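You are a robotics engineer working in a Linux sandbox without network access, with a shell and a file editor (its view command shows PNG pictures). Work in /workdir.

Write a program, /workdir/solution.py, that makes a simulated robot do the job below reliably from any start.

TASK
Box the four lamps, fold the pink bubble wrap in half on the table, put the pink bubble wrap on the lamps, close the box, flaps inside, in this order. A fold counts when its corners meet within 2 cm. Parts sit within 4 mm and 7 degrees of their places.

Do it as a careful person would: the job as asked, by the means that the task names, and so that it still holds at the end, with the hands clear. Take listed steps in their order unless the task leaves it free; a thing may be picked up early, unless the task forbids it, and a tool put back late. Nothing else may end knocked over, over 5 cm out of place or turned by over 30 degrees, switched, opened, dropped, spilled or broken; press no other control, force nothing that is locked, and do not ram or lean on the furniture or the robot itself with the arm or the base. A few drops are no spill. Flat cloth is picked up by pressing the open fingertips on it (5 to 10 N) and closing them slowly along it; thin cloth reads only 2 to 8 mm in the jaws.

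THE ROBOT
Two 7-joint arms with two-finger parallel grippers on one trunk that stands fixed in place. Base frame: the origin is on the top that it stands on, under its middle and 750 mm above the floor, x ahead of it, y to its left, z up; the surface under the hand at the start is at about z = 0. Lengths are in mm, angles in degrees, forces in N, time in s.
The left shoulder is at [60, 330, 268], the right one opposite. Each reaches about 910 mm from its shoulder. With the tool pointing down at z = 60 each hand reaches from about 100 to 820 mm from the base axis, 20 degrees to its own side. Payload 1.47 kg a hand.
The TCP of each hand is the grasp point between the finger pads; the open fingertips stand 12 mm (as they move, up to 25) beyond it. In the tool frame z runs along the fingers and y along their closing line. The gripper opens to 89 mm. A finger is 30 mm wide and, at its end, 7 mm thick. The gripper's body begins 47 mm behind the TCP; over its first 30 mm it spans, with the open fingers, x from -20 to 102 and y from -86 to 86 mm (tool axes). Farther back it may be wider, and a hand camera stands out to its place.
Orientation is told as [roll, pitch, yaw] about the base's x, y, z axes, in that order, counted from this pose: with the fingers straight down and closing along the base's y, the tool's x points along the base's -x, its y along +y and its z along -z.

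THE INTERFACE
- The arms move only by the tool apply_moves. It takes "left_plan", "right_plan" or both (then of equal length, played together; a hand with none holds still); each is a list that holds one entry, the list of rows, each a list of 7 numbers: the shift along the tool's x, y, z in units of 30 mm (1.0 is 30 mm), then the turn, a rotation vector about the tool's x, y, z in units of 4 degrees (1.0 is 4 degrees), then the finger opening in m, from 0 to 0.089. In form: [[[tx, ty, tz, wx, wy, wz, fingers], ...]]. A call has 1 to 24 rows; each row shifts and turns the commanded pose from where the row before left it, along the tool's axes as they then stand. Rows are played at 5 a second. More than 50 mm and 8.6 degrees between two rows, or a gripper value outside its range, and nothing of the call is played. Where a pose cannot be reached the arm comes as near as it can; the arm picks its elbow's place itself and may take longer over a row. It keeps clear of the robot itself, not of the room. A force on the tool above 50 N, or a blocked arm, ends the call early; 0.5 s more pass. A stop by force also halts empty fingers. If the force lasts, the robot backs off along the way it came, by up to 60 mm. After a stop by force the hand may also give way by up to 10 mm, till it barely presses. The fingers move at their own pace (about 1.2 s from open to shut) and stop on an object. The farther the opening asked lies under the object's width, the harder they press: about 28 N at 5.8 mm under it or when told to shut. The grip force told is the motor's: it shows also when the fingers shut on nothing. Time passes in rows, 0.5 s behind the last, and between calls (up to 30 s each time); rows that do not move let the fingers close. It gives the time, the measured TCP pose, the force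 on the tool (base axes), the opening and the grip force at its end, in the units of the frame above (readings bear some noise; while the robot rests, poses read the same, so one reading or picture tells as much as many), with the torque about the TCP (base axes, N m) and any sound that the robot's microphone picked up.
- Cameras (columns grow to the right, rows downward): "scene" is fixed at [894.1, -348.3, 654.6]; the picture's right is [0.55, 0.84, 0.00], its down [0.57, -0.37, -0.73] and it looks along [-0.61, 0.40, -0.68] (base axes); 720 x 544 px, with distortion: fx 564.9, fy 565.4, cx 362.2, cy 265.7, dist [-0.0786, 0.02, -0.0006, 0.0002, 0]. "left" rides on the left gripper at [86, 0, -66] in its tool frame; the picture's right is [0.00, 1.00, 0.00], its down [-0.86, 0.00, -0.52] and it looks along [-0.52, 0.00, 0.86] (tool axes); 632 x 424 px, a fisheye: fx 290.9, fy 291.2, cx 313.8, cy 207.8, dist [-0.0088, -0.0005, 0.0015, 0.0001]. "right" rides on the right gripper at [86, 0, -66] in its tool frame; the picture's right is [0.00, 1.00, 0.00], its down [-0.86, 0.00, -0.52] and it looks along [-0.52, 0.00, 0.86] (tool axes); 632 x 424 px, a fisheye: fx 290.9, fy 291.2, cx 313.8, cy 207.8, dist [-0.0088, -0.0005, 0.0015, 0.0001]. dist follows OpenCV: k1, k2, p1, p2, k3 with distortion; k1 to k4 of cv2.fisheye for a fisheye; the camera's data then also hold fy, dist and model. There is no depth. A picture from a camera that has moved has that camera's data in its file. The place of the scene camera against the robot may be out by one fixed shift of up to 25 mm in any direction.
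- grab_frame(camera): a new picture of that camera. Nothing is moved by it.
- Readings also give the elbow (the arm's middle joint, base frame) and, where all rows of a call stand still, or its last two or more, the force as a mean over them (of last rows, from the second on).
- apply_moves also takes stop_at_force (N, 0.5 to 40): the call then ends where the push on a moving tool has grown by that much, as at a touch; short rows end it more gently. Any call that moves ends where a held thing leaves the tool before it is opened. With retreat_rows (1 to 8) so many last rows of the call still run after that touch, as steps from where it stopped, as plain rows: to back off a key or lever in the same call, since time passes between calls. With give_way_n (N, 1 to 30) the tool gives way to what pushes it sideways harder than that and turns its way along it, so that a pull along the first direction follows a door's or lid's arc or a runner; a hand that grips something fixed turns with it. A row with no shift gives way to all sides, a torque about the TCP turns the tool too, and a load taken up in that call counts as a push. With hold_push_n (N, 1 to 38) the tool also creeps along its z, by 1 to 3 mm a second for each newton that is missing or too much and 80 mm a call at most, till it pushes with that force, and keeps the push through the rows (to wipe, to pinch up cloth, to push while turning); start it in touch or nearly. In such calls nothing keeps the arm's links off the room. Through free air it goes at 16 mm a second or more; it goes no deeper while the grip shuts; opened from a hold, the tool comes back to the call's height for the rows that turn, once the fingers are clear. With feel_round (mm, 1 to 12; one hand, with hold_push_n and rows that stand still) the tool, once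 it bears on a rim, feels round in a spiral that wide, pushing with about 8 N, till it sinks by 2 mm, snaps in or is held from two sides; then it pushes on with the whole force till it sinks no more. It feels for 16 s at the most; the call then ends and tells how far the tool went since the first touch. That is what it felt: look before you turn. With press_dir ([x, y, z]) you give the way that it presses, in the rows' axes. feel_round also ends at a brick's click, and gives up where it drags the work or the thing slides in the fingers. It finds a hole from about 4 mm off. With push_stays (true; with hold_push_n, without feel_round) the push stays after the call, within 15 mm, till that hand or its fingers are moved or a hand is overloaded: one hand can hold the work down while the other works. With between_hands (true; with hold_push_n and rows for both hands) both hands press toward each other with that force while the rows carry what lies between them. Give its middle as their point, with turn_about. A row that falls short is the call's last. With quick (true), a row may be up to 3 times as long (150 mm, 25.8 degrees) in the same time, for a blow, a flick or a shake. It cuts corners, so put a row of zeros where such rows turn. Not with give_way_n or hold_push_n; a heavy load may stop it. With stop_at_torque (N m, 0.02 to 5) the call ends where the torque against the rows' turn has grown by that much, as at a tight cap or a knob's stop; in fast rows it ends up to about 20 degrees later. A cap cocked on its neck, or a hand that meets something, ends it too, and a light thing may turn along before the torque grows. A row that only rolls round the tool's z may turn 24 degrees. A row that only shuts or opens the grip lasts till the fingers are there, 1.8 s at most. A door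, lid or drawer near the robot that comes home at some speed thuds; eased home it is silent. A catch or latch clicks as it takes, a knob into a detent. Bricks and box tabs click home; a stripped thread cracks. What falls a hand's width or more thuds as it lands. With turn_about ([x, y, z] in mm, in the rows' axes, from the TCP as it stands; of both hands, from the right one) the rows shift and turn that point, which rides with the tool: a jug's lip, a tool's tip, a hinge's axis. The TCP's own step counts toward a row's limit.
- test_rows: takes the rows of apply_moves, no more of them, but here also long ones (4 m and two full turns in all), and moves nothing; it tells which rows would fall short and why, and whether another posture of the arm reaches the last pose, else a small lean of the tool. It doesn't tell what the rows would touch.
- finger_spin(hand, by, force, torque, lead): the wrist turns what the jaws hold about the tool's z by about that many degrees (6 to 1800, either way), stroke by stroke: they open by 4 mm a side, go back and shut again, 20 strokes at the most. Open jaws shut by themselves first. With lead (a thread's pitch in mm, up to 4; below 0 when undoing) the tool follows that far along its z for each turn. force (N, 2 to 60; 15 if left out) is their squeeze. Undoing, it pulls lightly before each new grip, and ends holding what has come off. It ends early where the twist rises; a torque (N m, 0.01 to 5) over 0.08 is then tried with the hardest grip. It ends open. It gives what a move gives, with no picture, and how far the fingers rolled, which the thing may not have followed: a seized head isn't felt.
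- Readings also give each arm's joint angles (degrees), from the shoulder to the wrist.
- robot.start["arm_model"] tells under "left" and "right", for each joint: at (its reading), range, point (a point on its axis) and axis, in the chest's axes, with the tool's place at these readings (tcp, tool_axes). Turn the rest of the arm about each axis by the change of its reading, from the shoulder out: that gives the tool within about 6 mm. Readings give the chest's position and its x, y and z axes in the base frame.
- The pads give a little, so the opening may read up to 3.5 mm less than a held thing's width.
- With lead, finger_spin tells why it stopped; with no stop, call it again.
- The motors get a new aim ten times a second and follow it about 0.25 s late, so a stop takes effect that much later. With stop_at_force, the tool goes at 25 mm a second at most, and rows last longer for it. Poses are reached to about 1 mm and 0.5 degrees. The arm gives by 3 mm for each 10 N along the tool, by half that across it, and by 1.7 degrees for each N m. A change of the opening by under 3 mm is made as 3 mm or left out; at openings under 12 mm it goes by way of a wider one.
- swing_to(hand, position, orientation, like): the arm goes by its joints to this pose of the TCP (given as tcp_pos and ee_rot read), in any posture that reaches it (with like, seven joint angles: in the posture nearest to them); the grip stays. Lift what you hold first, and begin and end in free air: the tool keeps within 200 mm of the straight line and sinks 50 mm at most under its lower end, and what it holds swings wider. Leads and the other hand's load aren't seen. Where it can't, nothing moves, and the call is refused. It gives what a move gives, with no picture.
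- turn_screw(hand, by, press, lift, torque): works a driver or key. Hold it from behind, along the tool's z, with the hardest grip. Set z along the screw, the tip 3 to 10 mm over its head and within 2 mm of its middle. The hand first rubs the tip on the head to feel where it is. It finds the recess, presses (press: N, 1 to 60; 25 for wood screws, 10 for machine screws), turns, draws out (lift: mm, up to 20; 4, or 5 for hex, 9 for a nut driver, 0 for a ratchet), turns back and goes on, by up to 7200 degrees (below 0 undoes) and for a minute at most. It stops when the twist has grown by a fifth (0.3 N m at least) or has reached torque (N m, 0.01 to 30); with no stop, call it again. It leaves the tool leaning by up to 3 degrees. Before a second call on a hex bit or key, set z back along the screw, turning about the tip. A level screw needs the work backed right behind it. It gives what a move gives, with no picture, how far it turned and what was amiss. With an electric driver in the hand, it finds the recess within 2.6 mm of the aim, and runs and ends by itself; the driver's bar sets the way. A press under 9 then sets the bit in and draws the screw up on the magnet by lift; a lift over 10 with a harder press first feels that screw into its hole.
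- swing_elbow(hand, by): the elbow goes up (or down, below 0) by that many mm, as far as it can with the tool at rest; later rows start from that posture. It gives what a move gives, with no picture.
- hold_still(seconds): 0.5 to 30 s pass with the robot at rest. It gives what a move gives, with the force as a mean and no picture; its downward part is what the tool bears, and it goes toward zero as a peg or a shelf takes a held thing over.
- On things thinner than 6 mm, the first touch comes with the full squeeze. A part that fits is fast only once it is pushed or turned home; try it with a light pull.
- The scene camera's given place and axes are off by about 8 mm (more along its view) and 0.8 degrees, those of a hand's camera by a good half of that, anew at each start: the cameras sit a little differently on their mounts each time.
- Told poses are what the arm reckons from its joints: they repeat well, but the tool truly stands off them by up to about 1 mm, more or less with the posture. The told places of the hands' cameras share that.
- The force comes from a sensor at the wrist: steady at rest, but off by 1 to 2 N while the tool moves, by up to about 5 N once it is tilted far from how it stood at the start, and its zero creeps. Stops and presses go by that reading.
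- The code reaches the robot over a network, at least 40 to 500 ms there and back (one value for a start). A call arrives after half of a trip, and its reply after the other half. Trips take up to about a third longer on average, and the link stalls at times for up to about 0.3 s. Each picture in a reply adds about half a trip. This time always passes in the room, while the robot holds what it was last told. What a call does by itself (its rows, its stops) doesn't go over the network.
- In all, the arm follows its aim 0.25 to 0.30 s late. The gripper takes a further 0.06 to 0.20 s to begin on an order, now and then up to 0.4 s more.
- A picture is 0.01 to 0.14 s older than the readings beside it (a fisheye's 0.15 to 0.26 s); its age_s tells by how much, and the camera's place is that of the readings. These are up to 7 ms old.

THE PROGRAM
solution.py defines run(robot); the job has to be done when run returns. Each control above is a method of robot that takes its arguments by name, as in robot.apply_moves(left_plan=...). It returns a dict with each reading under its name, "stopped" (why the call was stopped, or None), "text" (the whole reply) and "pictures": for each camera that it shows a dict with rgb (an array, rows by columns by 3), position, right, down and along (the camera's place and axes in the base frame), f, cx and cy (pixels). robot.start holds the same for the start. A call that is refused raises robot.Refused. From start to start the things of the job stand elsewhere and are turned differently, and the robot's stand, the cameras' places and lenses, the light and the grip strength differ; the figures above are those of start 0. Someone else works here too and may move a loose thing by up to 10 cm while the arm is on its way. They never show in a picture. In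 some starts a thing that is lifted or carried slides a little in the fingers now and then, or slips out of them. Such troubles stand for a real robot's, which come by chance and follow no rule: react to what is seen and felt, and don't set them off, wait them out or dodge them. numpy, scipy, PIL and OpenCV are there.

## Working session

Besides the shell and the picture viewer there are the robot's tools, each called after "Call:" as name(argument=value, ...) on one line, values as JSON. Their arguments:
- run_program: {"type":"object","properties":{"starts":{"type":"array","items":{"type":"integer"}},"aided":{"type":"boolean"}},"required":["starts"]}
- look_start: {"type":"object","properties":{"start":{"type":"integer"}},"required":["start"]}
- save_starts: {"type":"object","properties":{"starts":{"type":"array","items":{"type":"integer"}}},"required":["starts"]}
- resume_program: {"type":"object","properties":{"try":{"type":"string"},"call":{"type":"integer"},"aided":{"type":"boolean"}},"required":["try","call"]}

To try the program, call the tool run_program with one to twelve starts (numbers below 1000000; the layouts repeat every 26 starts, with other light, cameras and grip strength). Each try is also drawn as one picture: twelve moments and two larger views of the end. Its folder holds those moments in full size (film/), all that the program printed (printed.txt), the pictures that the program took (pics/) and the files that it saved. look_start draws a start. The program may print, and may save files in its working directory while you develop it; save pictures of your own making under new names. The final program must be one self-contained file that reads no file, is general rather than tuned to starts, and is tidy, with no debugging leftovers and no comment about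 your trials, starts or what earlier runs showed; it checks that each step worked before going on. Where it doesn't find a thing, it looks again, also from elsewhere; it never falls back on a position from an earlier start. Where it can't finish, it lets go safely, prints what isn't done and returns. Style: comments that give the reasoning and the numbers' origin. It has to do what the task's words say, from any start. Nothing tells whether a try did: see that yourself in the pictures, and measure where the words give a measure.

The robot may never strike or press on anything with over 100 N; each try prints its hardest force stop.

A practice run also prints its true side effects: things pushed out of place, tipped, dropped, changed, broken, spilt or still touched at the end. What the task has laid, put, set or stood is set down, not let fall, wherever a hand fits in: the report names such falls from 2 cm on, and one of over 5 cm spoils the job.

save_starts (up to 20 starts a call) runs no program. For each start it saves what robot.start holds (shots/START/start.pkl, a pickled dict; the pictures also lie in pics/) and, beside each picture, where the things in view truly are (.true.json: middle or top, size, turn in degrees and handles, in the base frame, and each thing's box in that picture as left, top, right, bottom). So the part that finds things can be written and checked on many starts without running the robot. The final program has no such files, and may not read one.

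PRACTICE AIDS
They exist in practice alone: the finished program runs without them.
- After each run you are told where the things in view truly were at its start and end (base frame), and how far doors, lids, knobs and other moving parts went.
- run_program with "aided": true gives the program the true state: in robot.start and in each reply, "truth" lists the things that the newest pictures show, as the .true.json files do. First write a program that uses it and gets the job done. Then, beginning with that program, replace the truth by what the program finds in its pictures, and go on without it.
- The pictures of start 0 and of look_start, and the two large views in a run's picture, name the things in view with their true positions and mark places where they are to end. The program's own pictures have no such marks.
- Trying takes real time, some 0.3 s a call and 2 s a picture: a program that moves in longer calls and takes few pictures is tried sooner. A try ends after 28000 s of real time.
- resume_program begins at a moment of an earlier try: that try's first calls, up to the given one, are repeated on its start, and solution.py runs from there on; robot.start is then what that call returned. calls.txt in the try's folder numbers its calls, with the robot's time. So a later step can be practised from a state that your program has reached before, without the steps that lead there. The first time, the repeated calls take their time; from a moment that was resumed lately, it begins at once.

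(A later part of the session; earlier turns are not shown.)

View /workdir/dev/a.png

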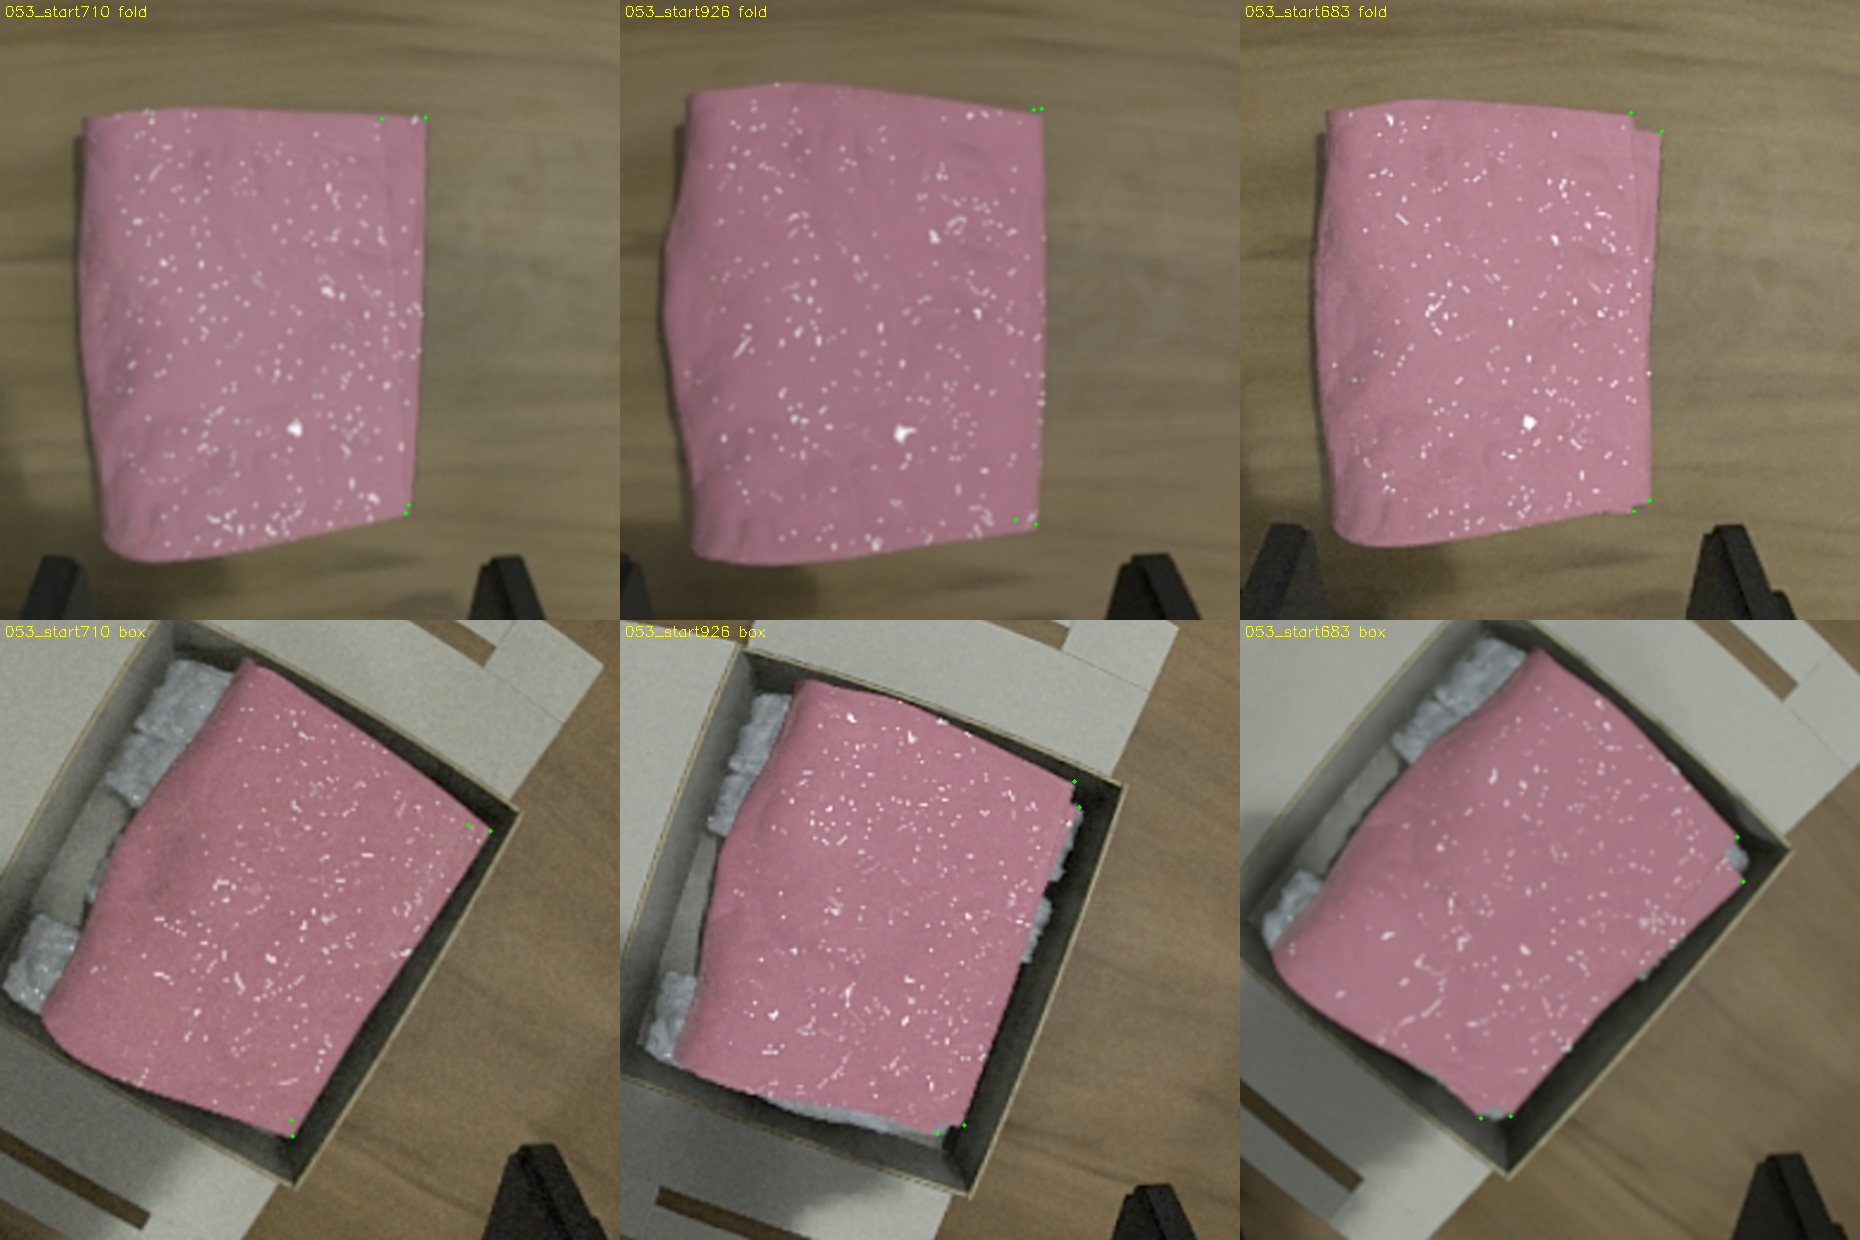

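Call:
run_program(starts=[1046,1054,1055,1058,1048,1049,1050,1051,1052,1056,1057,1060], aided=true)

```text
start 1046: the program ran to its end; ended at 537 s after 288 calls; force stops 0; side effects: none; picture: runs/057_start1046/film.png
truly, at the start (base frame, mm): mailer box middle [287.0, -130.0, 30.0], turned -87.0 degrees; long wrapped lamp middle [317.0, 308.0, 21.0], turned -89.0 degrees; short wrapped lamp middle [278.0, 231.0, 21.0], turned -91.0 degrees; long wrapped lamp middle [316.0, 160.0, 21.0], turned -85.0 degrees; long wrapped lamp middle [346.0, 66.0, 21.0], turned -69.0 degrees; pink bubble wrap middle [540.0, 165.0, 2.0], its own corners [[458.0, 320.0, 2.0], [458.0, 10.0, 3.0], [622.0, 10.0, 2.0], [623.0, 320.0, 2.0]], 100% lying open; table top [350.0, 100.0, 0.0], turned -90.0 degrees; lamps top [287.0, -130.0, 45.0], turned -87.0 degrees; mailer box lid middle [467.0, -121.0, 60.0], turned to 180.9 degrees (shut 0.0, open 180.0); mailer box left flap middle [283.0, 7.0, 58.0], turned to 180.1 degrees (shut 0.0, open 180.0); mailer box tuck flap middle [560.0, -116.0, 74.0], turned to 68.0 degrees (shut 90.0, open 0.0); marker pen middle [460.0, 520.0, 9.0], turned -70.0 degrees; white weighing tray middle [295.0, 408.0, 13.0], turned -90.0 degrees; mailer box right flap middle [296.0, -262.0, 76.0], turned to 152.1 degrees (shut 0.0, open 180.0); green pass sticker middle [350.0, 508.0, 1.0], turned -70.0 degrees; green pass sticker middle [300.0, 505.0, 1.0], turned -80.0 degrees
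truly, at the end (base frame, mm): mailer box middle [480.0, -32.0, 30.0], turned -1.0 degrees; long wrapped lamp middle [552.0, -34.0, 24.0], turned 1.0 degrees; short wrapped lamp middle [461.0, -34.0, 24.0], turned -4.0 degrees; long wrapped lamp middle [509.0, -34.0, 24.0], turned -2.0 degrees; long wrapped lamp middle [408.0, -32.0, 24.0], turned 3.0 degrees; pink bubble wrap middle [481.0, -41.0, 49.0], its own corners [[402.0, -108.0, 40.0], [398.0, -113.0, 44.0], [562.0, -100.0, 50.0], [567.0, -116.0, 45.0]], 50% lying open; table top [350.0, 100.0, 0.0], turned -90.0 degrees; lamps top [480.0, -32.0, 45.0], turned -1.0 degrees; mailer box left flap middle [418.0, -29.0, 59.0], turned to 1.0 degrees (shut 0.0, open 180.0); mailer box lid middle [480.0, -30.0, 62.0], turned to 0.6 degrees (shut 0.0, open 180.0); mailer box right flap middle [543.0, -30.0, 59.0], turned to 1.0 degrees (shut 0.0, open 180.0); mailer box tuck flap middle [479.0, -119.0, 48.0], turned to 87.7 degrees (shut 90.0, open 0.0); parcel scale tare button middle [238.0, 641.0, 19.0], slid to -0.0 (shut 0.0, open 2.0); green pass sticker middle [250.0, 501.0, 1.0], turned -90.0 degrees; green pass sticker middle [300.0, 505.0, 1.0], turned -80.0 degrees; sticker sheet middle [300.0, 505.0, 0.0], turned -86.0 degrees
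truly, parts that move: mailer box lid turns from 0 (shut) to 180 (open) degrees: 180.9 at the start, 0.6 to 185.8 on the way, 0.6 at the end; mailer box left flap turns from 0 (shut) to 180 (open) degrees: 180.1 at the start, -0 to 180.6 on the way, 1 at the end; mailer box tuck flap turns from 90 (shut) to 0 (open) degrees: 68 at the start, 22.9 to 87.7 on the way, 87.7 at the end; mailer box right flap turns from 0 (shut) to 180 (open) degrees: 152.1 at the start, -0 to 152.6 on the way, 1 at the end; parcel scale tare button slides from 0 (shut) to 2 (open) mm: -0 at the start, -0 to -0 on the way, -0 at the end
Done.
END wrap top57 dx-4 dy+5 rot+20 gaps 8 17 in box c(1,-8) yaw-1 (

start 1054: the program ran to its end; ended at 592 s after 308 calls; force stops 0; side effects: none; picture: runs/057_start1054/film.png
truly, at the start (base frame, mm): mailer box middle [317.0, -157.0, 30.0], turned -15.0 degrees; long wrapped lamp middle [218.0, 254.0, 21.0], turned -88.0 degrees; short wrapped lamp middle [310.0, 180.0, 21.0], turned -88.0 degrees; long wrapped lamp middle [331.0, 112.0, 21.0], turned -95.0 degrees; long wrapped lamp middle [286.0, 28.0, 21.0], turned -86.0 degrees; pink bubble wrap middle [540.0, 115.0, 2.0], its own corners [[458.0, 270.0, 2.0], [458.0, -40.0, 3.0], [622.0, -40.0, 2.0], [623.0, 270.0, 2.0]], 100% lying open; lamps top [317.0, -157.0, 45.0], turned -15.0 degrees; mailer box right flap middle [446.0, -189.0, 76.0], turned to 152.1 degrees (shut 0.0, open 180.0); mailer box lid middle [362.0, 17.0, 60.0], turned to 180.9 degrees (shut 0.0, open 180.0); mailer box tuck flap middle [385.0, 107.0, 74.0], turned to 68.0 degrees (shut 90.0, open 0.0); mailer box left flap middle [185.0, -121.0, 58.0], turned to 180.1 degrees (shut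 0.0, open 180.0); white weighing tray middle [295.0, 358.0, 13.0], turned -90.0 degrees; green pass sticker middle [350.0, 458.0, 1.0], turned -70.0 degrees; green pass sticker middle [300.0, 455.0, 1.0], turned -80.0 degrees; sticker sheet middle [300.0, 455.0, 0.0], turned -86.0 degrees; marker pen middle [460.0, 470.0, 9.0], turned -70.0 degrees
truly, at the end (base frame, mm): mailer box middle [479.0, -88.0, 30.0], turned -1.0 degrees; long wrapped lamp middle [551.0, -88.0, 24.0], turned 1.0 degrees; short wrapped lamp middle [463.0, -90.0, 24.0], turned -3.0 degrees; long wrapped lamp middle [508.0, -87.0, 24.0], turned -2.0 degrees; long wrapped lamp middle [407.0, -83.0, 24.0], turned 3.0 degrees; pink bubble wrap middle [483.0, -88.0, 49.0], its own corners [[405.0, -158.0, 40.0], [403.0, -163.0, 44.0], [566.0, -145.0, 50.0], [570.0, -159.0, 45.0]], 50% lying open; table top [350.0, 50.0, 0.0], turned -90.0 degrees; lamps top [479.0, -88.0, 45.0], turned -1.0 degrees; mailer box left flap middle [417.0, -85.0, 59.0], turned to 1.0 degrees (shut 0.0, open 180.0); mailer box lid middle [479.0, -86.0, 62.0], turned to 0.1 degrees (shut 0.0, open 180.0); mailer box right flap middle [542.0, -87.0, 59.0], turned to 1.0 degrees (shut 0.0, open 180.0); parcel scale tare button middle [238.0, 591.0, 19.0], slid to -0.0 (shut 0.0, open 2.0); parcel scale middle [345.0, 665.0, 9.0], turned -90.0 degrees; green pass sticker middle [250.0, 451.0, 1.0], turned -90.0 degrees; green pass sticker middle [300.0, 455.0, 1.0], turned -80.0 degrees; sticker sheet middle [300.0, 455.0, 0.0], turned -86.0 degrees
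truly, parts that move: mailer box right flap turns from 0 (shut) to 180 (open) degrees: 152.1 at the start, -0 to 152.6 on the way, 1 at the end; mailer box lid turns from 0 (shut) to 180 (open) degrees: 180.9 at the start, 0.1 to 185.6 on the way, 0.1 at the end; mailer box tuck flap turns from 90 (shut) to 0 (open) degrees: 68 at the start, 20.4 to 87.2 on the way, 87.2 at the end; mailer box left flap turns from 0 (shut) to 180 (open) degrees: 180.1 at the start, -0 to 180.6 on the way, 1 at the end; parcel scale tare button slides from 0 (shut) to 2 (open) mm: -0 at the start, -0 to -0 on the way, -0 at the end
Done.
END wrap top57 dx-2 dy+4 rot+18 gaps 7 15 in box c(3,0) yaw0 (-7

start 1055: the program ran to its end; ended at 573 s after 288 calls; force stops 0; side effects: none; picture: runs/057_start1055/film.png
truly, at the start (base frame, mm): mailer box middle [344.0, -232.0, 30.0], turned -17.0 degrees; long wrapped lamp middle [304.0, 208.0, 21.0], turned -90.0 degrees; short wrapped lamp middle [327.0, 140.0, 21.0], turned -89.0 degrees; long wrapped lamp middle [338.0, 63.0, 21.0], turned -87.0 degrees; long wrapped lamp middle [220.0, -49.0, 21.0], turned -73.0 degrees; pink bubble wrap middle [540.0, 65.0, 2.0], its own corners [[458.0, 220.0, 2.0], [457.0, -90.0, 3.0], [622.0, -90.0, 2.0], [623.0, 220.0, 2.0]], 100% lying open; lamps top [344.0, -232.0, 45.0], turned -17.0 degrees; mailer box lid middle [398.0, -61.0, 60.0], turned to 180.9 degrees (shut 0.0, open 180.0); mailer box right flap middle [471.0, -270.0, 76.0], turned to 152.1 degrees (shut 0.0, open 180.0); mailer box left flap middle [214.0, -189.0, 58.0], turned to 180.1 degrees (shut 0.0, open 180.0); mailer box tuck flap middle [425.0, 29.0, 74.0], turned to 68.0 degrees (shut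 90.0, open 0.0); white weighing tray middle [295.0, 308.0, 13.0], turned -90.0 degrees; green pass sticker middle [350.0, 408.0, 1.0], turned -70.0 degrees; green pass sticker middle [300.0, 405.0, 1.0], turned -80.0 degrees; sticker sheet middle [300.0, 405.0, 0.0], turned -86.0 degrees; green pass sticker middle [250.0, 401.0, 1.0], turned -90.0 degrees
truly, at the end (base frame, mm): mailer box middle [480.0, -125.0, 30.0], turned 0.0 degrees; long wrapped lamp middle [552.0, -126.0, 24.0], turned 0.0 degrees; short wrapped lamp middle [461.0, -127.0, 24.0], turned -3.0 degrees; long wrapped lamp middle [508.0, -125.0, 24.0], turned -3.0 degrees; long wrapped lamp middle [410.0, -121.0, 24.0], turned 3.0 degrees; pink bubble wrap middle [476.0, -131.0, 49.0], its own corners [[395.0, -198.0, 40.0], [393.0, -203.0, 44.0], [558.0, -191.0, 50.0], [560.0, -208.0, 44.0]], 50% lying open; table top [350.0, 0.0, 0.0], turned -90.0 degrees; lamps top [480.0, -125.0, 45.0], turned 0.0 degrees; mailer box left flap middle [417.0, -123.0, 59.0], turned to 1.0 degrees (shut 0.0, open 180.0); mailer box lid middle [480.0, -123.0, 62.0], turned to 0.1 degrees (shut 0.0, open 180.0); mailer box right flap middle [543.0, -123.0, 59.0], turned to 1.0 degrees (shut 0.0, open 180.0); parcel scale tare button middle [238.0, 541.0, 19.0], slid to -0.0 (shut 0.0, open 2.0); parcel scale middle [345.0, 615.0, 9.0], turned -90.0 degrees; green pass sticker middle [250.0, 401.0, 1.0], turned -90.0 degrees; green pass sticker middle [300.0, 405.0, 1.0], turned -80.0 degrees; sticker sheet middle [300.0, 405.0, 0.0], turned -86.0 degrees
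truly, parts that move: mailer box lid turns from 0 (shut) to 180 (open) degrees: 180.9 at the start, 0.1 to 187.5 on the way, 0.1 at the end; mailer box right flap turns from 0 (shut) to 180 (open) degrees: 152.1 at the start, -0 to 152.7 on the way, 1 at the end; mailer box left flap turns from 0 (shut) to 180 (open) degrees: 180.1 at the start, -0 to 180.6 on the way, 1 at the end; mailer box tuck flap turns from 90 (shut) to 0 (open) degrees: 68 at the start, 35.7 to 87.3 on the way, 87.3 at the end; parcel scale tare button slides from 0 (shut) to 2 (open) mm: -0 at the start, -0 to -0 on the way, -0 at the end
Done.
END wrap top57 dx-2 dy+6 rot+21 gaps 7 18 in box c(-4,-6) yaw-3

start 1058: the program ran to its end; ended at 557 s after 320 calls; force stops 0; side effects: none; picture: runs/057_start1058/film.png
truly, at the start (base frame, mm): mailer box middle [350.0, -240.0, 30.0], turned -18.0 degrees; long wrapped lamp middle [232.0, 257.0, 21.0], turned -89.0 degrees; short wrapped lamp middle [328.0, 180.0, 21.0], turned -90.0 degrees; long wrapped lamp middle [282.0, 110.0, 21.0], turned -90.0 degrees; long wrapped lamp middle [251.0, 5.0, 21.0], turned -87.0 degrees; pink bubble wrap middle [540.0, 115.0, 2.0], its own corners [[458.0, 270.0, 2.0], [458.0, -40.0, 3.0], [622.0, -40.0, 2.0], [623.0, 270.0, 2.0]], 100% lying open; table top [350.0, 50.0, 0.0], turned -90.0 degrees; lamps top [350.0, -240.0, 45.0], turned -18.0 degrees; mailer box lid middle [405.0, -69.0, 60.0], turned to 180.9 degrees (shut 0.0, open 180.0); mailer box tuck flap middle [433.0, 20.0, 74.0], turned to 68.0 degrees (shut 90.0, open 0.0); mailer box right flap middle [477.0, -278.0, 76.0], turned to 152.1 degrees (shut 0.0, open 180.0); mailer box left flap middle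 [220.0, -196.0, 58.0], turned to 180.1 degrees (shut 0.0, open 180.0); white weighing tray middle [295.0, 358.0, 13.0], turned -90.0 degrees; green pass sticker middle [350.0, 458.0, 1.0], turned -70.0 degrees; marker pen middle [460.0, 470.0, 9.0], turned -70.0 degrees; green pass sticker middle [300.0, 455.0, 1.0], turned -80.0 degrees
truly, at the end (base frame, mm): mailer box middle [481.0, -81.0, 30.0], turned -1.0 degrees; long wrapped lamp middle [553.0, -82.0, 24.0], turned 0.0 degrees; short wrapped lamp middle [462.0, -81.0, 24.0], turned -4.0 degrees; long wrapped lamp middle [509.0, -84.0, 24.0], turned -3.0 degrees; long wrapped lamp middle [410.0, -77.0, 24.0], turned 2.0 degrees; pink bubble wrap middle [485.0, -78.0, 49.0], its own corners [[408.0, -149.0, 40.0], [407.0, -155.0, 44.0], [570.0, -134.0, 50.0], [573.0, -149.0, 45.0]], 50% lying open; table top [350.0, 50.0, 0.0], turned -90.0 degrees; lamps top [481.0, -81.0, 45.0], turned -1.0 degrees; mailer box left flap middle [419.0, -78.0, 59.0], turned to 1.0 degrees (shut 0.0, open 180.0); mailer box lid middle [482.0, -79.0, 62.0], turned to 0.5 degrees (shut 0.0, open 180.0); mailer box right flap middle [544.0, -79.0, 59.0], turned to 1.0 degrees (shut 0.0, open 180.0); mailer box tuck flap middle [480.0, -167.0, 47.0], turned to 87.6 degrees (shut 90.0, open 0.0); parcel scale tare button middle [238.0, 591.0, 19.0], slid to -0.0 (shut 0.0, open 2.0); parcel scale middle [345.0, 665.0, 9.0], turned -90.0 degrees; green pass sticker middle [250.0, 451.0, 1.0], turned -90.0 degrees; green pass sticker middle [300.0, 455.0, 1.0], turned -80.0 degrees
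truly, parts that move: mailer box lid turns from 0 (shut) to 180 (open) degrees: 180.9 at the start, 0.5 to 186.7 on the way, 0.5 at the end; mailer box tuck flap turns from 90 (shut) to 0 (open) degrees: 68 at the start, 34.6 to 87.6 on the way, 87.6 at the end; mailer box right flap turns from 0 (shut) to 180 (open) degrees: 152.1 at the start, -0 to 152.6 on the way, 1 at the end; mailer box left flap turns from 0 (shut) to 180 (open) degrees: 180.1 at the start, -0 to 180.6 on the way, 1 at the end; parcel scale tare button slides from 0 (shut) to 2 (open) mm: -0 at the start, -0 to -0 on the way, -0 at the end
Done.
END wrap top57 dx-1 dy+4 rot+19 gaps 7 16 in box c(3,3) yaw1 (-7

start 1048: the program ran to its end; ended at 562 s after 289 calls; force stops 0; side effects: none; picture: runs/057_start1048/film.png
truly, at the start (base frame, mm): mailer box middle [388.0, -192.0, 30.0], turned -71.0 degrees; long wrapped lamp middle [364.0, 251.0, 21.0], turned -92.0 degrees; short wrapped lamp middle [319.0, 177.0, 21.0], turned -95.0 degrees; long wrapped lamp middle [295.0, 109.0, 21.0], turned -90.0 degrees; long wrapped lamp middle [304.0, 4.0, 21.0], turned -85.0 degrees; pink bubble wrap middle [540.0, 115.0, 2.0], its own corners [[458.0, 270.0, 2.0], [458.0, -40.0, 3.0], [622.0, -40.0, 2.0], [623.0, 270.0, 2.0]], 100% lying open; table top [350.0, 50.0, 0.0], turned -90.0 degrees; lamps top [388.0, -192.0, 45.0], turned -71.0 degrees; mailer box lid middle [558.0, -134.0, 60.0], turned to 180.9 degrees (shut 0.0, open 180.0); mailer box left flap middle [346.0, -61.0, 58.0], turned to 180.1 degrees (shut 0.0, open 180.0); mailer box right flap middle [433.0, -317.0, 76.0], turned to 152.1 degrees (shut 0.0, open 180.0); mailer box tuck flap middle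 [647.0, -103.0, 74.0], turned to 68.0 degrees (shut 90.0, open 0.0); white weighing tray middle [295.0, 358.0, 13.0], turned -90.0 degrees; green pass sticker middle [350.0, 458.0, 1.0], turned -70.0 degrees; marker pen middle [460.0, 470.0, 9.0], turned -70.0 degrees; green pass sticker middle [300.0, 455.0, 1.0], turned -80.0 degrees
truly, at the end (base frame, mm): mailer box middle [479.0, -81.0, 30.0], turned -1.0 degrees; long wrapped lamp middle [551.0, -84.0, 24.0], turned 0.0 degrees; short wrapped lamp middle [462.0, -84.0, 24.0], turned -3.0 degrees; long wrapped lamp middle [508.0, -83.0, 24.0], turned -3.0 degrees; long wrapped lamp middle [407.0, -78.0, 24.0], turned 3.0 degrees; pink bubble wrap middle [484.0, -84.0, 49.0], its own corners [[408.0, -152.0, 40.0], [405.0, -163.0, 43.0], [568.0, -145.0, 50.0], [573.0, -153.0, 45.0]], 50% lying open; table top [350.0, 50.0, 0.0], turned -90.0 degrees; lamps top [479.0, -81.0, 45.0], turned -1.0 degrees; mailer box left flap middle [416.0, -78.0, 59.0], turned to 1.0 degrees (shut 0.0, open 180.0); mailer box lid middle [479.0, -79.0, 62.0], turned to 0.4 degrees (shut 0.0, open 180.0); mailer box right flap middle [542.0, -80.0, 59.0], turned to 1.0 degrees (shut 0.0, open 180.0); mailer box tuck flap middle [477.0, -168.0, 47.0], turned to 87.5 degrees (shut 90.0, open 0.0); parcel scale tare button middle [238.0, 591.0, 19.0], slid to -0.0 (shut 0.0, open 2.0); parcel scale middle [345.0, 665.0, 9.0], turned -90.0 degrees; green pass sticker middle [250.0, 451.0, 1.0], turned -90.0 degrees; green pass sticker middle [300.0, 455.0, 1.0], turned -80.0 degrees
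truly, parts that move: mailer box lid turns from 0 (shut) to 180 (open) degrees: 180.9 at the start, 0.2 to 185.5 on the way, 0.4 at the end; mailer box left flap turns from 0 (shut) to 180 (open) degrees: 180.1 at the start, -0 to 180.6 on the way, 1 at the end; mailer box right flap turns from 0 (shut) to 180 (open) degrees: 152.1 at the start, -0 to 152.7 on the way, 1 at the end; mailer box tuck flap turns from 90 (shut) to 0 (open) degrees: 68 at the start, 4.6 to 87.5 on the way, 87.5 at the end; parcel scale tare button slides from 0 (shut) to 2 (open) mm: -0 at the start, -0 to -0 on the way, -0 at the end; print key slides from 0 (shut) to 3 (open) mm: -0 at the start, -0 to -0 on the way, -0 at the end
Done.
END wrap top57 dx-3 dy-2 rot+18 gaps 12 11 in box c(5,-2) yaw0 (

start 1049: the program ran to its end; ended at 532 s after 297 calls; force stops 0; side effects: none; picture: runs/057_start1049/film.png
truly, at the start (base frame, mm): mailer box middle [296.0, -216.0, 30.0], turned -95.0 degrees; long wrapped lamp middle [280.0, 202.0, 21.0], turned -91.0 degrees; short wrapped lamp middle [310.0, 130.0, 21.0], turned -88.0 degrees; long wrapped lamp middle [307.0, 63.0, 21.0], turned -88.0 degrees; long wrapped lamp middle [345.0, -4.0, 21.0], turned -88.0 degrees; pink bubble wrap middle [540.0, 65.0, 2.0], its own corners [[458.0, 220.0, 2.0], [457.0, -90.0, 3.0], [622.0, -90.0, 2.0], [623.0, 220.0, 2.0]], 100% lying open; table top [350.0, 0.0, 0.0], turned -90.0 degrees; lamps top [296.0, -216.0, 45.0], turned -95.0 degrees; mailer box lid middle [475.0, -233.0, 60.0], turned to 180.9 degrees (shut 0.0, open 180.0); mailer box tuck flap middle [568.0, -241.0, 74.0], turned to 68.0 degrees (shut 90.0, open 0.0); mailer box left flap middle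 [311.0, -80.0, 58.0], turned to 180.1 degrees (shut 0.0, open 180.0); mailer box right flap middle [286.0, -349.0, 76.0], turned to 152.1 degrees (shut 0.0, open 180.0); white weighing tray middle [295.0, 308.0, 13.0], turned -90.0 degrees; marker pen middle [460.0, 420.0, 9.0], turned -70.0 degrees; green pass sticker middle [350.0, 408.0, 1.0], turned -70.0 degrees; green pass sticker middle [300.0, 405.0, 1.0], turned -80.0 degrees
truly, at the end (base frame, mm): mailer box middle [479.0, -124.0, 30.0], turned 0.0 degrees; long wrapped lamp middle [551.0, -123.0, 24.0], turned 1.0 degrees; short wrapped lamp middle [461.0, -126.0, 24.0], turned -3.0 degrees; long wrapped lamp middle [508.0, -126.0, 24.0], turned -2.0 degrees; long wrapped lamp middle [407.0, -119.0, 24.0], turned 3.0 degrees; pink bubble wrap middle [483.0, -130.0, 49.0], its own corners [[405.0, -196.0, 38.0], [405.0, -207.0, 40.0], [568.0, -187.0, 50.0], [569.0, -201.0, 45.0]], 50% lying open; table top [350.0, 0.0, 0.0], turned -90.0 degrees; lamps top [479.0, -124.0, 45.0], turned 0.0 degrees; mailer box left flap middle [417.0, -121.0, 59.0], turned to 1.0 degrees (shut 0.0, open 180.0); mailer box lid middle [479.0, -122.0, 62.0], turned to 0.3 degrees (shut 0.0, open 180.0); mailer box right flap middle [542.0, -122.0, 59.0], turned to 1.0 degrees (shut 0.0, open 180.0); parcel scale tare button middle [238.0, 541.0, 19.0], slid to -0.0 (shut 0.0, open 2.0); parcel scale middle [345.0, 615.0, 9.0], turned -90.0 degrees; green pass sticker middle [250.0, 401.0, 1.0], turned -90.0 degrees; green pass sticker middle [300.0, 405.0, 1.0], turned -80.0 degrees; sticker sheet middle [300.0, 405.0, 0.0], turned -86.0 degrees
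truly, parts that move: mailer box lid turns from 0 (shut) to 180 (open) degrees: 180.9 at the start, 0.3 to 186.8 on the way, 0.3 at the end; mailer box tuck flap turns from 90 (shut) to 0 (open) degrees: 68 at the start, 26.1 to 87.4 on the way, 87.4 at the end; mailer box left flap turns from 0 (shut) to 180 (open) degrees: 180.1 at the start, -0 to 180.6 on the way, 1 at the end; mailer box right flap turns from 0 (shut) to 180 (open) degrees: 152.1 at the start, -0 to 152.7 on the way, 1 at the end; parcel scale tare button slides from 0 (shut) to 2 (open) mm: -0 at the start, -0 to -0 on the way, -0 at the end
Done.
END wrap top57 dx-0 dy+2 rot+23 gaps 11 15 in box c(4,-6) yaw-1

start 1050: the program ran to its end; ended at 617 s after 288 calls; force stops 0; side effects: none; picture: runs/057_start1050/film.png
truly, at the start (base frame, mm): mailer box middle [408.0, -187.0, 30.0], turned -18.0 degrees; long wrapped lamp middle [303.0, 254.0, 21.0], turned -94.0 degrees; short wrapped lamp middle [342.0, 181.0, 21.0], turned -93.0 degrees; long wrapped lamp middle [296.0, 109.0, 21.0], turned -88.0 degrees; long wrapped lamp middle [345.0, 22.0, 21.0], turned -93.0 degrees; pink bubble wrap middle [540.0, 115.0, 2.0], its own corners [[458.0, 270.0, 2.0], [458.0, -40.0, 3.0], [622.0, -40.0, 2.0], [623.0, 270.0, 2.0]], 100% lying open; table top [350.0, 50.0, 0.0], turned -90.0 degrees; lamps top [408.0, -187.0, 45.0], turned -18.0 degrees; mailer box tuck flap middle [494.0, 73.0, 74.0], turned to 68.0 degrees (shut 90.0, open 0.0); mailer box left flap middle [279.0, -141.0, 58.0], turned to 180.1 degrees (shut 0.0, open 180.0); mailer box lid middle [465.0, -16.0, 60.0], turned to 180.9 degrees (shut 0.0, open 180.0); mailer box right flap middle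 [535.0, -227.0, 76.0], turned to 152.1 degrees (shut 0.0, open 180.0); white weighing tray middle [295.0, 358.0, 13.0], turned -90.0 degrees; green pass sticker middle [350.0, 458.0, 1.0], turned -70.0 degrees; marker pen middle [460.0, 470.0, 9.0], turned -70.0 degrees; green pass sticker middle [300.0, 455.0, 1.0], turned -80.0 degrees
truly, at the end (base frame, mm): mailer box middle [480.0, -75.0, 30.0], turned -1.0 degrees; long wrapped lamp middle [551.0, -76.0, 24.0], turned 1.0 degrees; short wrapped lamp middle [462.0, -77.0, 24.0], turned -3.0 degrees; long wrapped lamp middle [508.0, -76.0, 24.0], turned -3.0 degrees; long wrapped lamp middle [408.0, -73.0, 24.0], turned 3.0 degrees; pink bubble wrap middle [476.0, -77.0, 49.0], its own corners [[393.0, -141.0, 42.0], [396.0, -150.0, 45.0], [560.0, -136.0, 50.0], [557.0, -153.0, 45.0]], 49% lying open; table top [350.0, 50.0, 0.0], turned -90.0 degrees; lamps top [480.0, -75.0, 45.0], turned -1.0 degrees; mailer box left flap middle [417.0, -72.0, 59.0], turned to 1.0 degrees (shut 0.0, open 180.0); mailer box lid middle [480.0, -73.0, 63.0], turned to 0.6 degrees (shut 0.0, open 180.0); mailer box right flap middle [543.0, -73.0, 59.0], turned to 1.0 degrees (shut 0.0, open 180.0); mailer box tuck flap middle [479.0, -161.0, 48.0], turned to 87.8 degrees (shut 90.0, open 0.0); parcel scale tare button middle [238.0, 591.0, 19.0], slid to -0.0 (shut 0.0, open 2.0); parcel scale middle [345.0, 665.0, 9.0], turned -90.0 degrees; green pass sticker middle [250.0, 451.0, 1.0], turned -90.0 degrees; green pass sticker middle [300.0, 455.0, 1.0], turned -80.0 degrees
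truly, parts that move: mailer box tuck flap turns from 90 (shut) to 0 (open) degrees: 68 at the start, 29.6 to 87.8 on the way, 87.8 at the end; mailer box left flap turns from 0 (shut) to 180 (open) degrees: 180.1 at the start, -0 to 180.7 on the way, 1 at the end; mailer box lid turns from 0 (shut) to 180 (open) degrees: 180.9 at the start, 0.6 to 185.6 on the way, 0.6 at the end; mailer box right flap turns from 0 (shut) to 180 (open) degrees: 152.1 at the start, -0 to 152.7 on the way, 1 at the end; parcel scale tare button slides from 0 (shut) to 2 (open) mm: -0 at the start, -0 to -0 on the way, -0 at the end
Done.
END wrap top57 dx+2 dy+4 rot+25 gaps 10 18 in box c(-3,-2) yaw-3

start 1051: the program ran to its end; ended at 546 s after 303 calls; force stops 0; side effects: none; picture: runs/057_start1051/film.png
truly, at the start (base frame, mm): mailer box middle [307.0, -281.0, 30.0], turned -55.0 degrees; long wrapped lamp middle [321.0, 154.0, 21.0], turned -93.0 degrees; short wrapped lamp middle [274.0, 78.0, 21.0], turned -90.0 degrees; long wrapped lamp middle [296.0, 14.0, 21.0], turned -86.0 degrees; long wrapped lamp middle [272.0, -72.0, 21.0], turned -90.0 degrees; pink bubble wrap middle [540.0, 15.0, 2.0], its own corners [[458.0, 170.0, 2.0], [457.0, -140.0, 3.0], [622.0, -140.0, 2.0], [623.0, 170.0, 2.0]], 100% lying open; table top [350.0, -50.0, 0.0], turned -90.0 degrees; lamps top [307.0, -281.0, 45.0], turned -55.0 degrees; mailer box lid middle [455.0, -179.0, 60.0], turned to 180.9 degrees (shut 0.0, open 180.0); mailer box right flap middle [384.0, -389.0, 76.0], turned to 152.1 degrees (shut 0.0, open 180.0); mailer box tuck flap middle [532.0, -126.0, 74.0], turned to 68.0 degrees (shut 90.0, open 0.0); mailer box left flap middle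 [231.0, -167.0, 58.0], turned to 180.1 degrees (shut 0.0, open 180.0); white weighing tray middle [295.0, 258.0, 13.0], turned -90.0 degrees; green pass sticker middle [350.0, 358.0, 1.0], turned -70.0 degrees; green pass sticker middle [300.0, 355.0, 1.0], turned -80.0 degrees; sticker sheet middle [300.0, 355.0, 0.0], turned -86.0 degrees
truly, at the end (base frame, mm): mailer box middle [479.0, -176.0, 30.0], turned 0.0 degrees; long wrapped lamp middle [551.0, -177.0, 24.0], turned 2.0 degrees; short wrapped lamp middle [463.0, -180.0, 24.0], turned -2.0 degrees; long wrapped lamp middle [508.0, -177.0, 24.0], turned -2.0 degrees; long wrapped lamp middle [407.0, -177.0, 24.0], turned 4.0 degrees; pink bubble wrap middle [483.0, -175.0, 49.0], its own corners [[407.0, -243.0, 41.0], [406.0, -256.0, 44.0], [569.0, -231.0, 50.0], [572.0, -241.0, 45.0]], 50% lying open; table top [350.0, -50.0, 0.0], turned -90.0 degrees; lamps top [479.0, -176.0, 45.0], turned 0.0 degrees; mailer box left flap middle [417.0, -174.0, 59.0], turned to 1.0 degrees (shut 0.0, open 180.0); mailer box lid middle [479.0, -174.0, 62.0], turned to 0.5 degrees (shut 0.0, open 180.0); mailer box right flap middle [542.0, -174.0, 59.0], turned to 1.0 degrees (shut 0.0, open 180.0); parcel scale tare button middle [238.0, 491.0, 19.0], slid to -0.0 (shut 0.0, open 2.0); parcel scale middle [345.0, 565.0, 9.0], turned -90.0 degrees; green pass sticker middle [250.0, 351.0, 1.0], turned -90.0 degrees; green pass sticker middle [300.0, 355.0, 1.0], turned -80.0 degrees; sticker sheet middle [300.0, 355.0, 0.0], turned -86.0 degrees
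truly, parts that move: mailer box lid turns from 0 (shut) to 180 (open) degrees: 180.9 at the start, 0.5 to 185.4 on the way, 0.5 at the end; mailer box right flap turns from 0 (shut) to 180 (open) degrees: 152.1 at the start, -0 to 152.6 on the way, 1 at the end; mailer box tuck flap turns from 90 (shut) to 0 (open) degrees: 68 at the start, 12.4 to 87.6 on the way, 87.6 at the end; mailer box left flap turns from 0 (shut) to 180 (open) degrees: 180.1 at the start, -0 to 180.5 on the way, 1 at the end; parcel scale tare button slides from 0 (shut) to 2 (open) mm: -0 at the start, -0 to -0 on the way, -0 at the end
Done.
END wrap top57 dx-2 dy-1 rot+22 gaps 13 12 in box c(4,1) yaw0 (-

start 1052: the program ran to its end; ended at 522 s after 289 calls; force stops 0; side effects: none; picture: runs/057_start1052/film.png
truly, at the start (base frame, mm): mailer box middle [466.0, -271.0, 30.0], turned 76.0 degrees; long wrapped lamp middle [325.0, 148.0, 21.0], turned -92.0 degrees; short wrapped lamp middle [341.0, 76.0, 21.0], turned -95.0 degrees; long wrapped lamp middle [318.0, 11.0, 21.0], turned -89.0 degrees; long wrapped lamp middle [225.0, -91.0, 21.0], turned -67.0 degrees; pink bubble wrap middle [540.0, 15.0, 2.0], its own corners [[458.0, 170.0, 2.0], [458.0, -140.0, 3.0], [622.0, -140.0, 2.0], [622.0, 170.0, 2.0]], 100% lying open; table top [350.0, -50.0, 0.0], turned -90.0 degrees; lamps top [466.0, -271.0, 45.0], turned 76.0 degrees; mailer box lid middle [292.0, -226.0, 60.0], turned to 180.9 degrees (shut 0.0, open 180.0); white weighing tray middle [295.0, 258.0, 13.0], turned -90.0 degrees; mailer box right flap middle [497.0, -142.0, 76.0], turned to 152.1 degrees (shut 0.0, open 180.0); mailer box tuck flap middle [201.0, -204.0, 74.0],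 turned to 68.0 degrees (shut 90.0, open 0.0); marker pen middle [460.0, 370.0, 9.0], turned -70.0 degrees; green pass sticker middle [350.0, 359.0, 1.0], turned -70.0 degrees; green pass sticker middle [300.0, 355.0, 1.0], turned -80.0 degrees; sticker sheet middle [300.0, 355.0, 0.0], turned -86.0 degrees
truly, at the end (base frame, mm): mailer box middle [479.0, -180.0, 30.0], turned 0.0 degrees; long wrapped lamp middle [551.0, -180.0, 24.0], turned 2.0 degrees; short wrapped lamp middle [462.0, -183.0, 24.0], turned -2.0 degrees; long wrapped lamp middle [508.0, -182.0, 24.0], turned -2.0 degrees; long wrapped lamp middle [407.0, -176.0, 24.0], turned 4.0 degrees; pink bubble wrap middle [481.0, -184.0, 49.0], its own corners [[402.0, -250.0, 40.0], [401.0, -260.0, 44.0], [565.0, -242.0, 50.0], [566.0, -256.0, 45.0]], 49% lying open; table top [350.0, -50.0, 0.0], turned -90.0 degrees; lamps top [479.0, -180.0, 45.0], turned 0.0 degrees; mailer box left flap middle [416.0, -178.0, 59.0], turned to 1.0 degrees (shut 0.0, open 180.0); mailer box lid middle [479.0, -178.0, 62.0], turned to 0.1 degrees (shut 0.0, open 180.0); mailer box right flap middle [542.0, -178.0, 59.0], turned to 1.0 degrees (shut 0.0, open 180.0); parcel scale tare button middle [237.0, 491.0, 19.0], slid to -0.0 (shut 0.0, open 2.0); parcel scale middle [345.0, 565.0, 9.0], turned -90.0 degrees; green pass sticker middle [250.0, 351.0, 1.0], turned -90.0 degrees; green pass sticker middle [300.0, 355.0, 1.0], turned -80.0 degrees; sticker sheet middle [300.0, 355.0, 0.0], turned -86.0 degrees
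truly, parts that move: mailer box lid turns from 0 (shut) to 180 (open) degrees: 180.9 at the start, 0.1 to 187.7 on the way, 0.1 at the end; mailer box right flap turns from 0 (shut) to 180 (open) degrees: 152.1 at the start, -0 to 152.6 on the way, 1 at the end; mailer box tuck flap turns from 90 (shut) to 0 (open) degrees: 68 at the start, 0 to 87.2 on the way, 87.2 at the end; parcel scale tare button slides from 0 (shut) to 2 (open) mm: -0 at the start, -0 to -0 on the way, -0 at the end; mailer box left flap turns from 0 (shut) to 180 (open) degrees: 180.1 at the start, -0 to 180.6 on the way, 1 at the end
Done.
END wrap top57 dx-0 dy+2 rot+23 gaps 11 15 in box c(2,-4) yaw-2

start 1056: the program ran to its end; ended at 569 s after 302 calls; force stops 0; side effects: none; picture: runs/057_start1056/film.png
truly, at the start (base frame, mm): mailer box middle [404.0, -272.0, 30.0], turned 26.0 degrees; long wrapped lamp middle [320.0, 158.0, 21.0], turned -83.0 degrees; short wrapped lamp middle [300.0, 71.0, 21.0], turned -90.0 degrees; long wrapped lamp middle [310.0, 10.0, 21.0], turned -88.0 degrees; pink bubble wrap middle [540.0, 15.0, 2.0], its own corners [[458.0, 170.0, 2.0], [457.0, -140.0, 3.0], [622.0, -140.0, 2.0], [623.0, 170.0, 2.0]], 100% lying open; lamps top [404.0, -272.0, 45.0], turned 26.0 degrees; mailer box lid middle [325.0, -110.0, 60.0], turned to 180.9 degrees (shut 0.0, open 180.0); mailer box tuck flap middle [284.0, -26.0, 74.0], turned to 68.0 degrees (shut 90.0, open 0.0); mailer box right flap middle [522.0, -212.0, 76.0], turned to 152.1 degrees (shut 0.0, open 180.0); white weighing tray middle [295.0, 258.0, 13.0], turned -90.0 degrees; mailer box left flap middle [279.0, -330.0, 58.0], turned to 180.1 degrees (shut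 0.0, open 180.0); marker pen middle [460.0, 370.0, 9.0], turned -70.0 degrees; green pass sticker middle [350.0, 358.0, 1.0], turned -70.0 degrees; green pass sticker middle [300.0, 355.0, 1.0], turned -80.0 degrees; sticker sheet middle [300.0, 355.0, 0.0], turned -86.0 degrees; green pass sticker middle [250.0, 351.0, 1.0], turned -90.0 degrees
truly, at the end (base frame, mm): mailer box middle [480.0, -175.0, 30.0], turned -1.0 degrees; long wrapped lamp middle [552.0, -175.0, 24.0], turned 0.0 degrees; short wrapped lamp middle [460.0, -177.0, 24.0], turned -5.0 degrees; long wrapped lamp middle [508.0, -176.0, 24.0], turned -3.0 degrees; long wrapped lamp middle [408.0, -169.0, 24.0], turned 1.0 degrees; pink bubble wrap middle [483.0, -179.0, 49.0], its own corners [[403.0, -243.0, 40.0], [400.0, -252.0, 44.0], [564.0, -238.0, 50.0], [567.0, -253.0, 45.0]], 51% lying open; table top [350.0, -50.0, 0.0], turned -90.0 degrees; lamps top [480.0, -175.0, 45.0], turned -1.0 degrees; mailer box left flap middle [417.0, -171.0, 59.0], turned to 1.0 degrees (shut 0.0, open 180.0); mailer box lid middle [480.0, -173.0, 62.0], turned to 0.4 degrees (shut 0.0, open 180.0); mailer box right flap middle [543.0, -174.0, 59.0], turned to 1.0 degrees (shut 0.0, open 180.0); parcel scale tare button middle [238.0, 491.0, 19.0], slid to -0.0 (shut 0.0, open 2.0); parcel scale middle [345.0, 565.0, 9.0], turned -90.0 degrees; green pass sticker middle [250.0, 351.0, 1.0], turned -90.0 degrees; green pass sticker middle [300.0, 355.0, 1.0], turned -80.0 degrees; sticker sheet middle [300.0, 355.0, 0.0], turned -86.0 degrees
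truly, parts that move: mailer box lid turns from 0 (shut) to 180 (open) degrees: 180.9 at the start, 0.4 to 187.7 on the way, 0.4 at the end; mailer box tuck flap turns from 90 (shut) to 0 (open) degrees: 68 at the start, 18.3 to 87.6 on the way, 87.6 at the end; mailer box right flap turns from 0 (shut) to 180 (open) degrees: 152.1 at the start, -0 to 152.7 on the way, 1 at the end; mailer box left flap turns from 0 (shut) to 180 (open) degrees: 180.1 at the start, -0 to 180.7 on the way, 1 at the end; parcel scale tare button slides from 0 (shut) to 2 (open) mm: -0 at the start, -0 to -0 on the way, -0 at the end
Done.
END wrap top57 dx-2 dy+2 rot+23 gaps 10 16 in box c(3,-3) yaw-2

start 1057: the program ran to its end; ended at 538 s after 289 calls; force stops 0; side effects: none; picture: runs/057_start1057/film.png
truly, at the start (base frame, mm): mailer box middle [308.0, -190.0, 30.0], turned -4.0 degrees; long wrapped lamp middle [290.0, 257.0, 21.0], turned -88.0 degrees; short wrapped lamp middle [310.0, 180.0, 21.0], turned -88.0 degrees; long wrapped lamp middle [276.0, 110.0, 21.0], turned -85.0 degrees; long wrapped lamp middle [216.0, 10.0, 21.0], turned -84.0 degrees; pink bubble wrap middle [540.0, 115.0, 2.0], its own corners [[458.0, 270.0, 2.0], [458.0, -40.0, 3.0], [622.0, -40.0, 2.0], [622.0, 270.0, 2.0]], 100% lying open; table top [350.0, 50.0, 0.0], turned -90.0 degrees; lamps top [308.0, -190.0, 45.0], turned -4.0 degrees; mailer box right flap middle [441.0, -197.0, 76.0], turned to 152.1 degrees (shut 0.0, open 180.0); mailer box lid middle [322.0, -10.0, 60.0], turned to 180.9 degrees (shut 0.0, open 180.0); mailer box tuck flap middle [328.0, 83.0, 74.0], turned to 68.0 degrees (shut 90.0, open 0.0); white weighing tray middle [295.0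, 358.0, 13.0], turned -90.0 degrees; marker pen middle [460.0, 470.0, 9.0], turned -70.0 degrees; green pass sticker middle [350.0, 459.0, 1.0], turned -70.0 degrees; green pass sticker middle [300.0, 455.0, 1.0], turned -80.0 degrees; sticker sheet middle [300.0, 455.0, 0.0], turned -86.0 degrees
truly, at the end (base frame, mm): mailer box middle [480.0, -80.0, 30.0], turned -1.0 degrees; long wrapped lamp middle [551.0, -81.0, 24.0], turned 1.0 degrees; short wrapped lamp middle [462.0, -81.0, 24.0], turned -4.0 degrees; long wrapped lamp middle [508.0, -81.0, 24.0], turned -3.0 degrees; long wrapped lamp middle [407.0, -76.0, 24.0], turned 3.0 degrees; pink bubble wrap middle [484.0, -79.0, 49.0], its own corners [[407.0, -151.0, 40.0], [401.0, -152.0, 44.0], [565.0, -141.0, 50.0], [572.0, -151.0, 45.0]], 51% lying open; table top [350.0, 50.0, 0.0], turned -90.0 degrees; lamps top [480.0, -80.0, 45.0], turned -1.0 degrees; mailer box left flap middle [417.0, -76.0, 59.0], turned to 1.0 degrees (shut 0.0, open 180.0); mailer box lid middle [480.0, -78.0, 62.0], turned to 0.3 degrees (shut 0.0, open 180.0); mailer box right flap middle [542.0, -78.0, 59.0], turned to 1.0 degrees (shut 0.0, open 180.0); mailer box tuck flap middle [477.0, -166.0, 47.0], turned to 87.5 degrees (shut 90.0, open 0.0); parcel scale tare button middle [237.0, 591.0, 19.0], slid to -0.0 (shut 0.0, open 2.0); parcel scale middle [345.0, 665.0, 9.0], turned -90.0 degrees; green pass sticker middle [250.0, 451.0, 1.0], turned -90.0 degrees; green pass sticker middle [300.0, 455.0, 1.0], turned -80.0 degrees
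truly, parts that move: mailer box right flap turns from 0 (shut) to 180 (open) degrees: 152.1 at the start, -0 to 152.6 on the way, 1 at the end; mailer box lid turns from 0 (shut) to 180 (open) degrees: 180.9 at the start, 0.3 to 186.3 on the way, 0.3 at the end; mailer box tuck flap turns from 90 (shut) to 0 (open) degrees: 68 at the start, 45.1 to 87.5 on the way, 87.5 at the end; parcel scale tare button slides from 0 (shut) to 2 (open) mm: -0 at the start, -0 to -0 on the way, -0 at the end; mailer box left flap turns from 0 (shut) to 180 (open) degrees: 180.1 at the start, -0 to 180.6 on the way, 1 at the end
Done.
END wrap top57 dx-6 dy+4 rot+9 gaps 7 13 in box c(3,1) yaw1 (-71

start 1060: the program ran to its end; ended at 666 s after 307 calls; force stops 0; side effects: none; picture: runs/057_start1060/film.png
truly, at the start (base frame, mm): mailer box middle [243.0, -55.0, 30.0], turned -100.0 degrees; long wrapped lamp middle [299.0, 357.0, 21.0], turned -93.0 degrees; short wrapped lamp middle [244.0, 281.0, 21.0], turned -97.0 degrees; long wrapped lamp middle [304.0, 208.0, 21.0], turned -91.0 degrees; long wrapped lamp middle [299.0, 113.0, 21.0], turned -85.0 degrees; pink bubble wrap middle [490.0, 215.0, 2.0], its own corners [[408.0, 370.0, 2.0], [408.0, 60.0, 3.0], [573.0, 60.0, 2.0], [573.0, 370.0, 2.0]], 100% lying open; table top [300.0, 150.0, 0.0], turned -90.0 degrees; lamps top [243.0, -55.0, 45.0], turned -100.0 degrees; marker pen middle [410.0, 570.0, 9.0], turned -70.0 degrees; green pass sticker middle [300.0, 558.0, 1.0], turned -70.0 degrees; mailer box tuck flap middle [513.0, -101.0, 74.0], turned to 68.0 degrees (shut 90.0, open 0.0); mailer box lid middle [421.0, -85.0, 60.0], turned to 180.9 degrees (shut 0.0, open 180.0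); white weighing tray middle [245.0, 458.0, 13.0], turned -90.0 degrees; packing card middle [530.0, 620.0, 1.0], turned -2.0 degrees; green pass sticker middle [250.0, 555.0, 1.0], turned -80.0 degrees; sticker sheet middle [250.0, 555.0, 0.0], turned -86.0 degrees
truly, at the end (base frame, mm): mailer box middle [479.0, 17.0, 30.0], turned 0.0 degrees; long wrapped lamp middle [551.0, 15.0, 24.0], turned 1.0 degrees; short wrapped lamp middle [461.0, 15.0, 24.0], turned -2.0 degrees; long wrapped lamp middle [508.0, 15.0, 24.0], turned -1.0 degrees; long wrapped lamp middle [408.0, 18.0, 24.0], turned 3.0 degrees; pink bubble wrap middle [483.0, 12.0, 49.0], its own corners [[404.0, -57.0, 40.0], [404.0, -62.0, 44.0], [568.0, -40.0, 50.0], [569.0, -63.0, 45.0]], 50% lying open; table top [300.0, 150.0, 0.0], turned -90.0 degrees; lamps top [479.0, 17.0, 45.0], turned 0.0 degrees; mailer box left flap middle [417.0, 19.0, 59.0], turned to 1.0 degrees (shut 0.0, open 180.0); mailer box lid middle [479.0, 19.0, 62.0], turned to 0.2 degrees (shut 0.0, open 180.0); mailer box right flap middle [542.0, 19.0, 59.0], turned to 1.0 degrees (shut 0.0, open 180.0); green pass sticker middle [250.0, 555.0, 1.0], turned -80.0 degrees; sticker sheet middle [250.0, 555.0, 0.0], turned -86.0 degrees; parcel scale tare button middle [188.0, 691.0, 19.0], slid to -0.0 (shut 0.0, open 2.0); green pass sticker middle [300.0, 558.0, 1.0], turned -70.0 degrees; green pass sticker middle [200.0, 551.0, 1.0], turned -90.0 degrees
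truly, parts that move: mailer box tuck flap turns from 90 (shut) to 0 (open) degrees: 68 at the start, 20.3 to 87.3 on the way, 87.3 at the end; mailer box lid turns from 0 (shut) to 180 (open) degrees: 180.9 at the start, 0.2 to 186.7 on the way, 0.2 at the end; parcel scale tare button slides from 0 (shut) to 2 (open) mm: -0 at the start, -0 to -0 on the way, -0 at the end; mailer box right flap turns from 0 (shut) to 180 (open) degrees: 152.1 at the start, -0 to 152.6 on the way, 1 at the end; mailer box left flap turns from 0 (shut) to 180 (open) degrees: 180.1 at the start, -0 to 180.6 on the way, 1 at the end
Done.
END wrap top57 dx-0 dy+9 rot+26 gaps 6 24 in box c(4,-5) yaw-2 (
```

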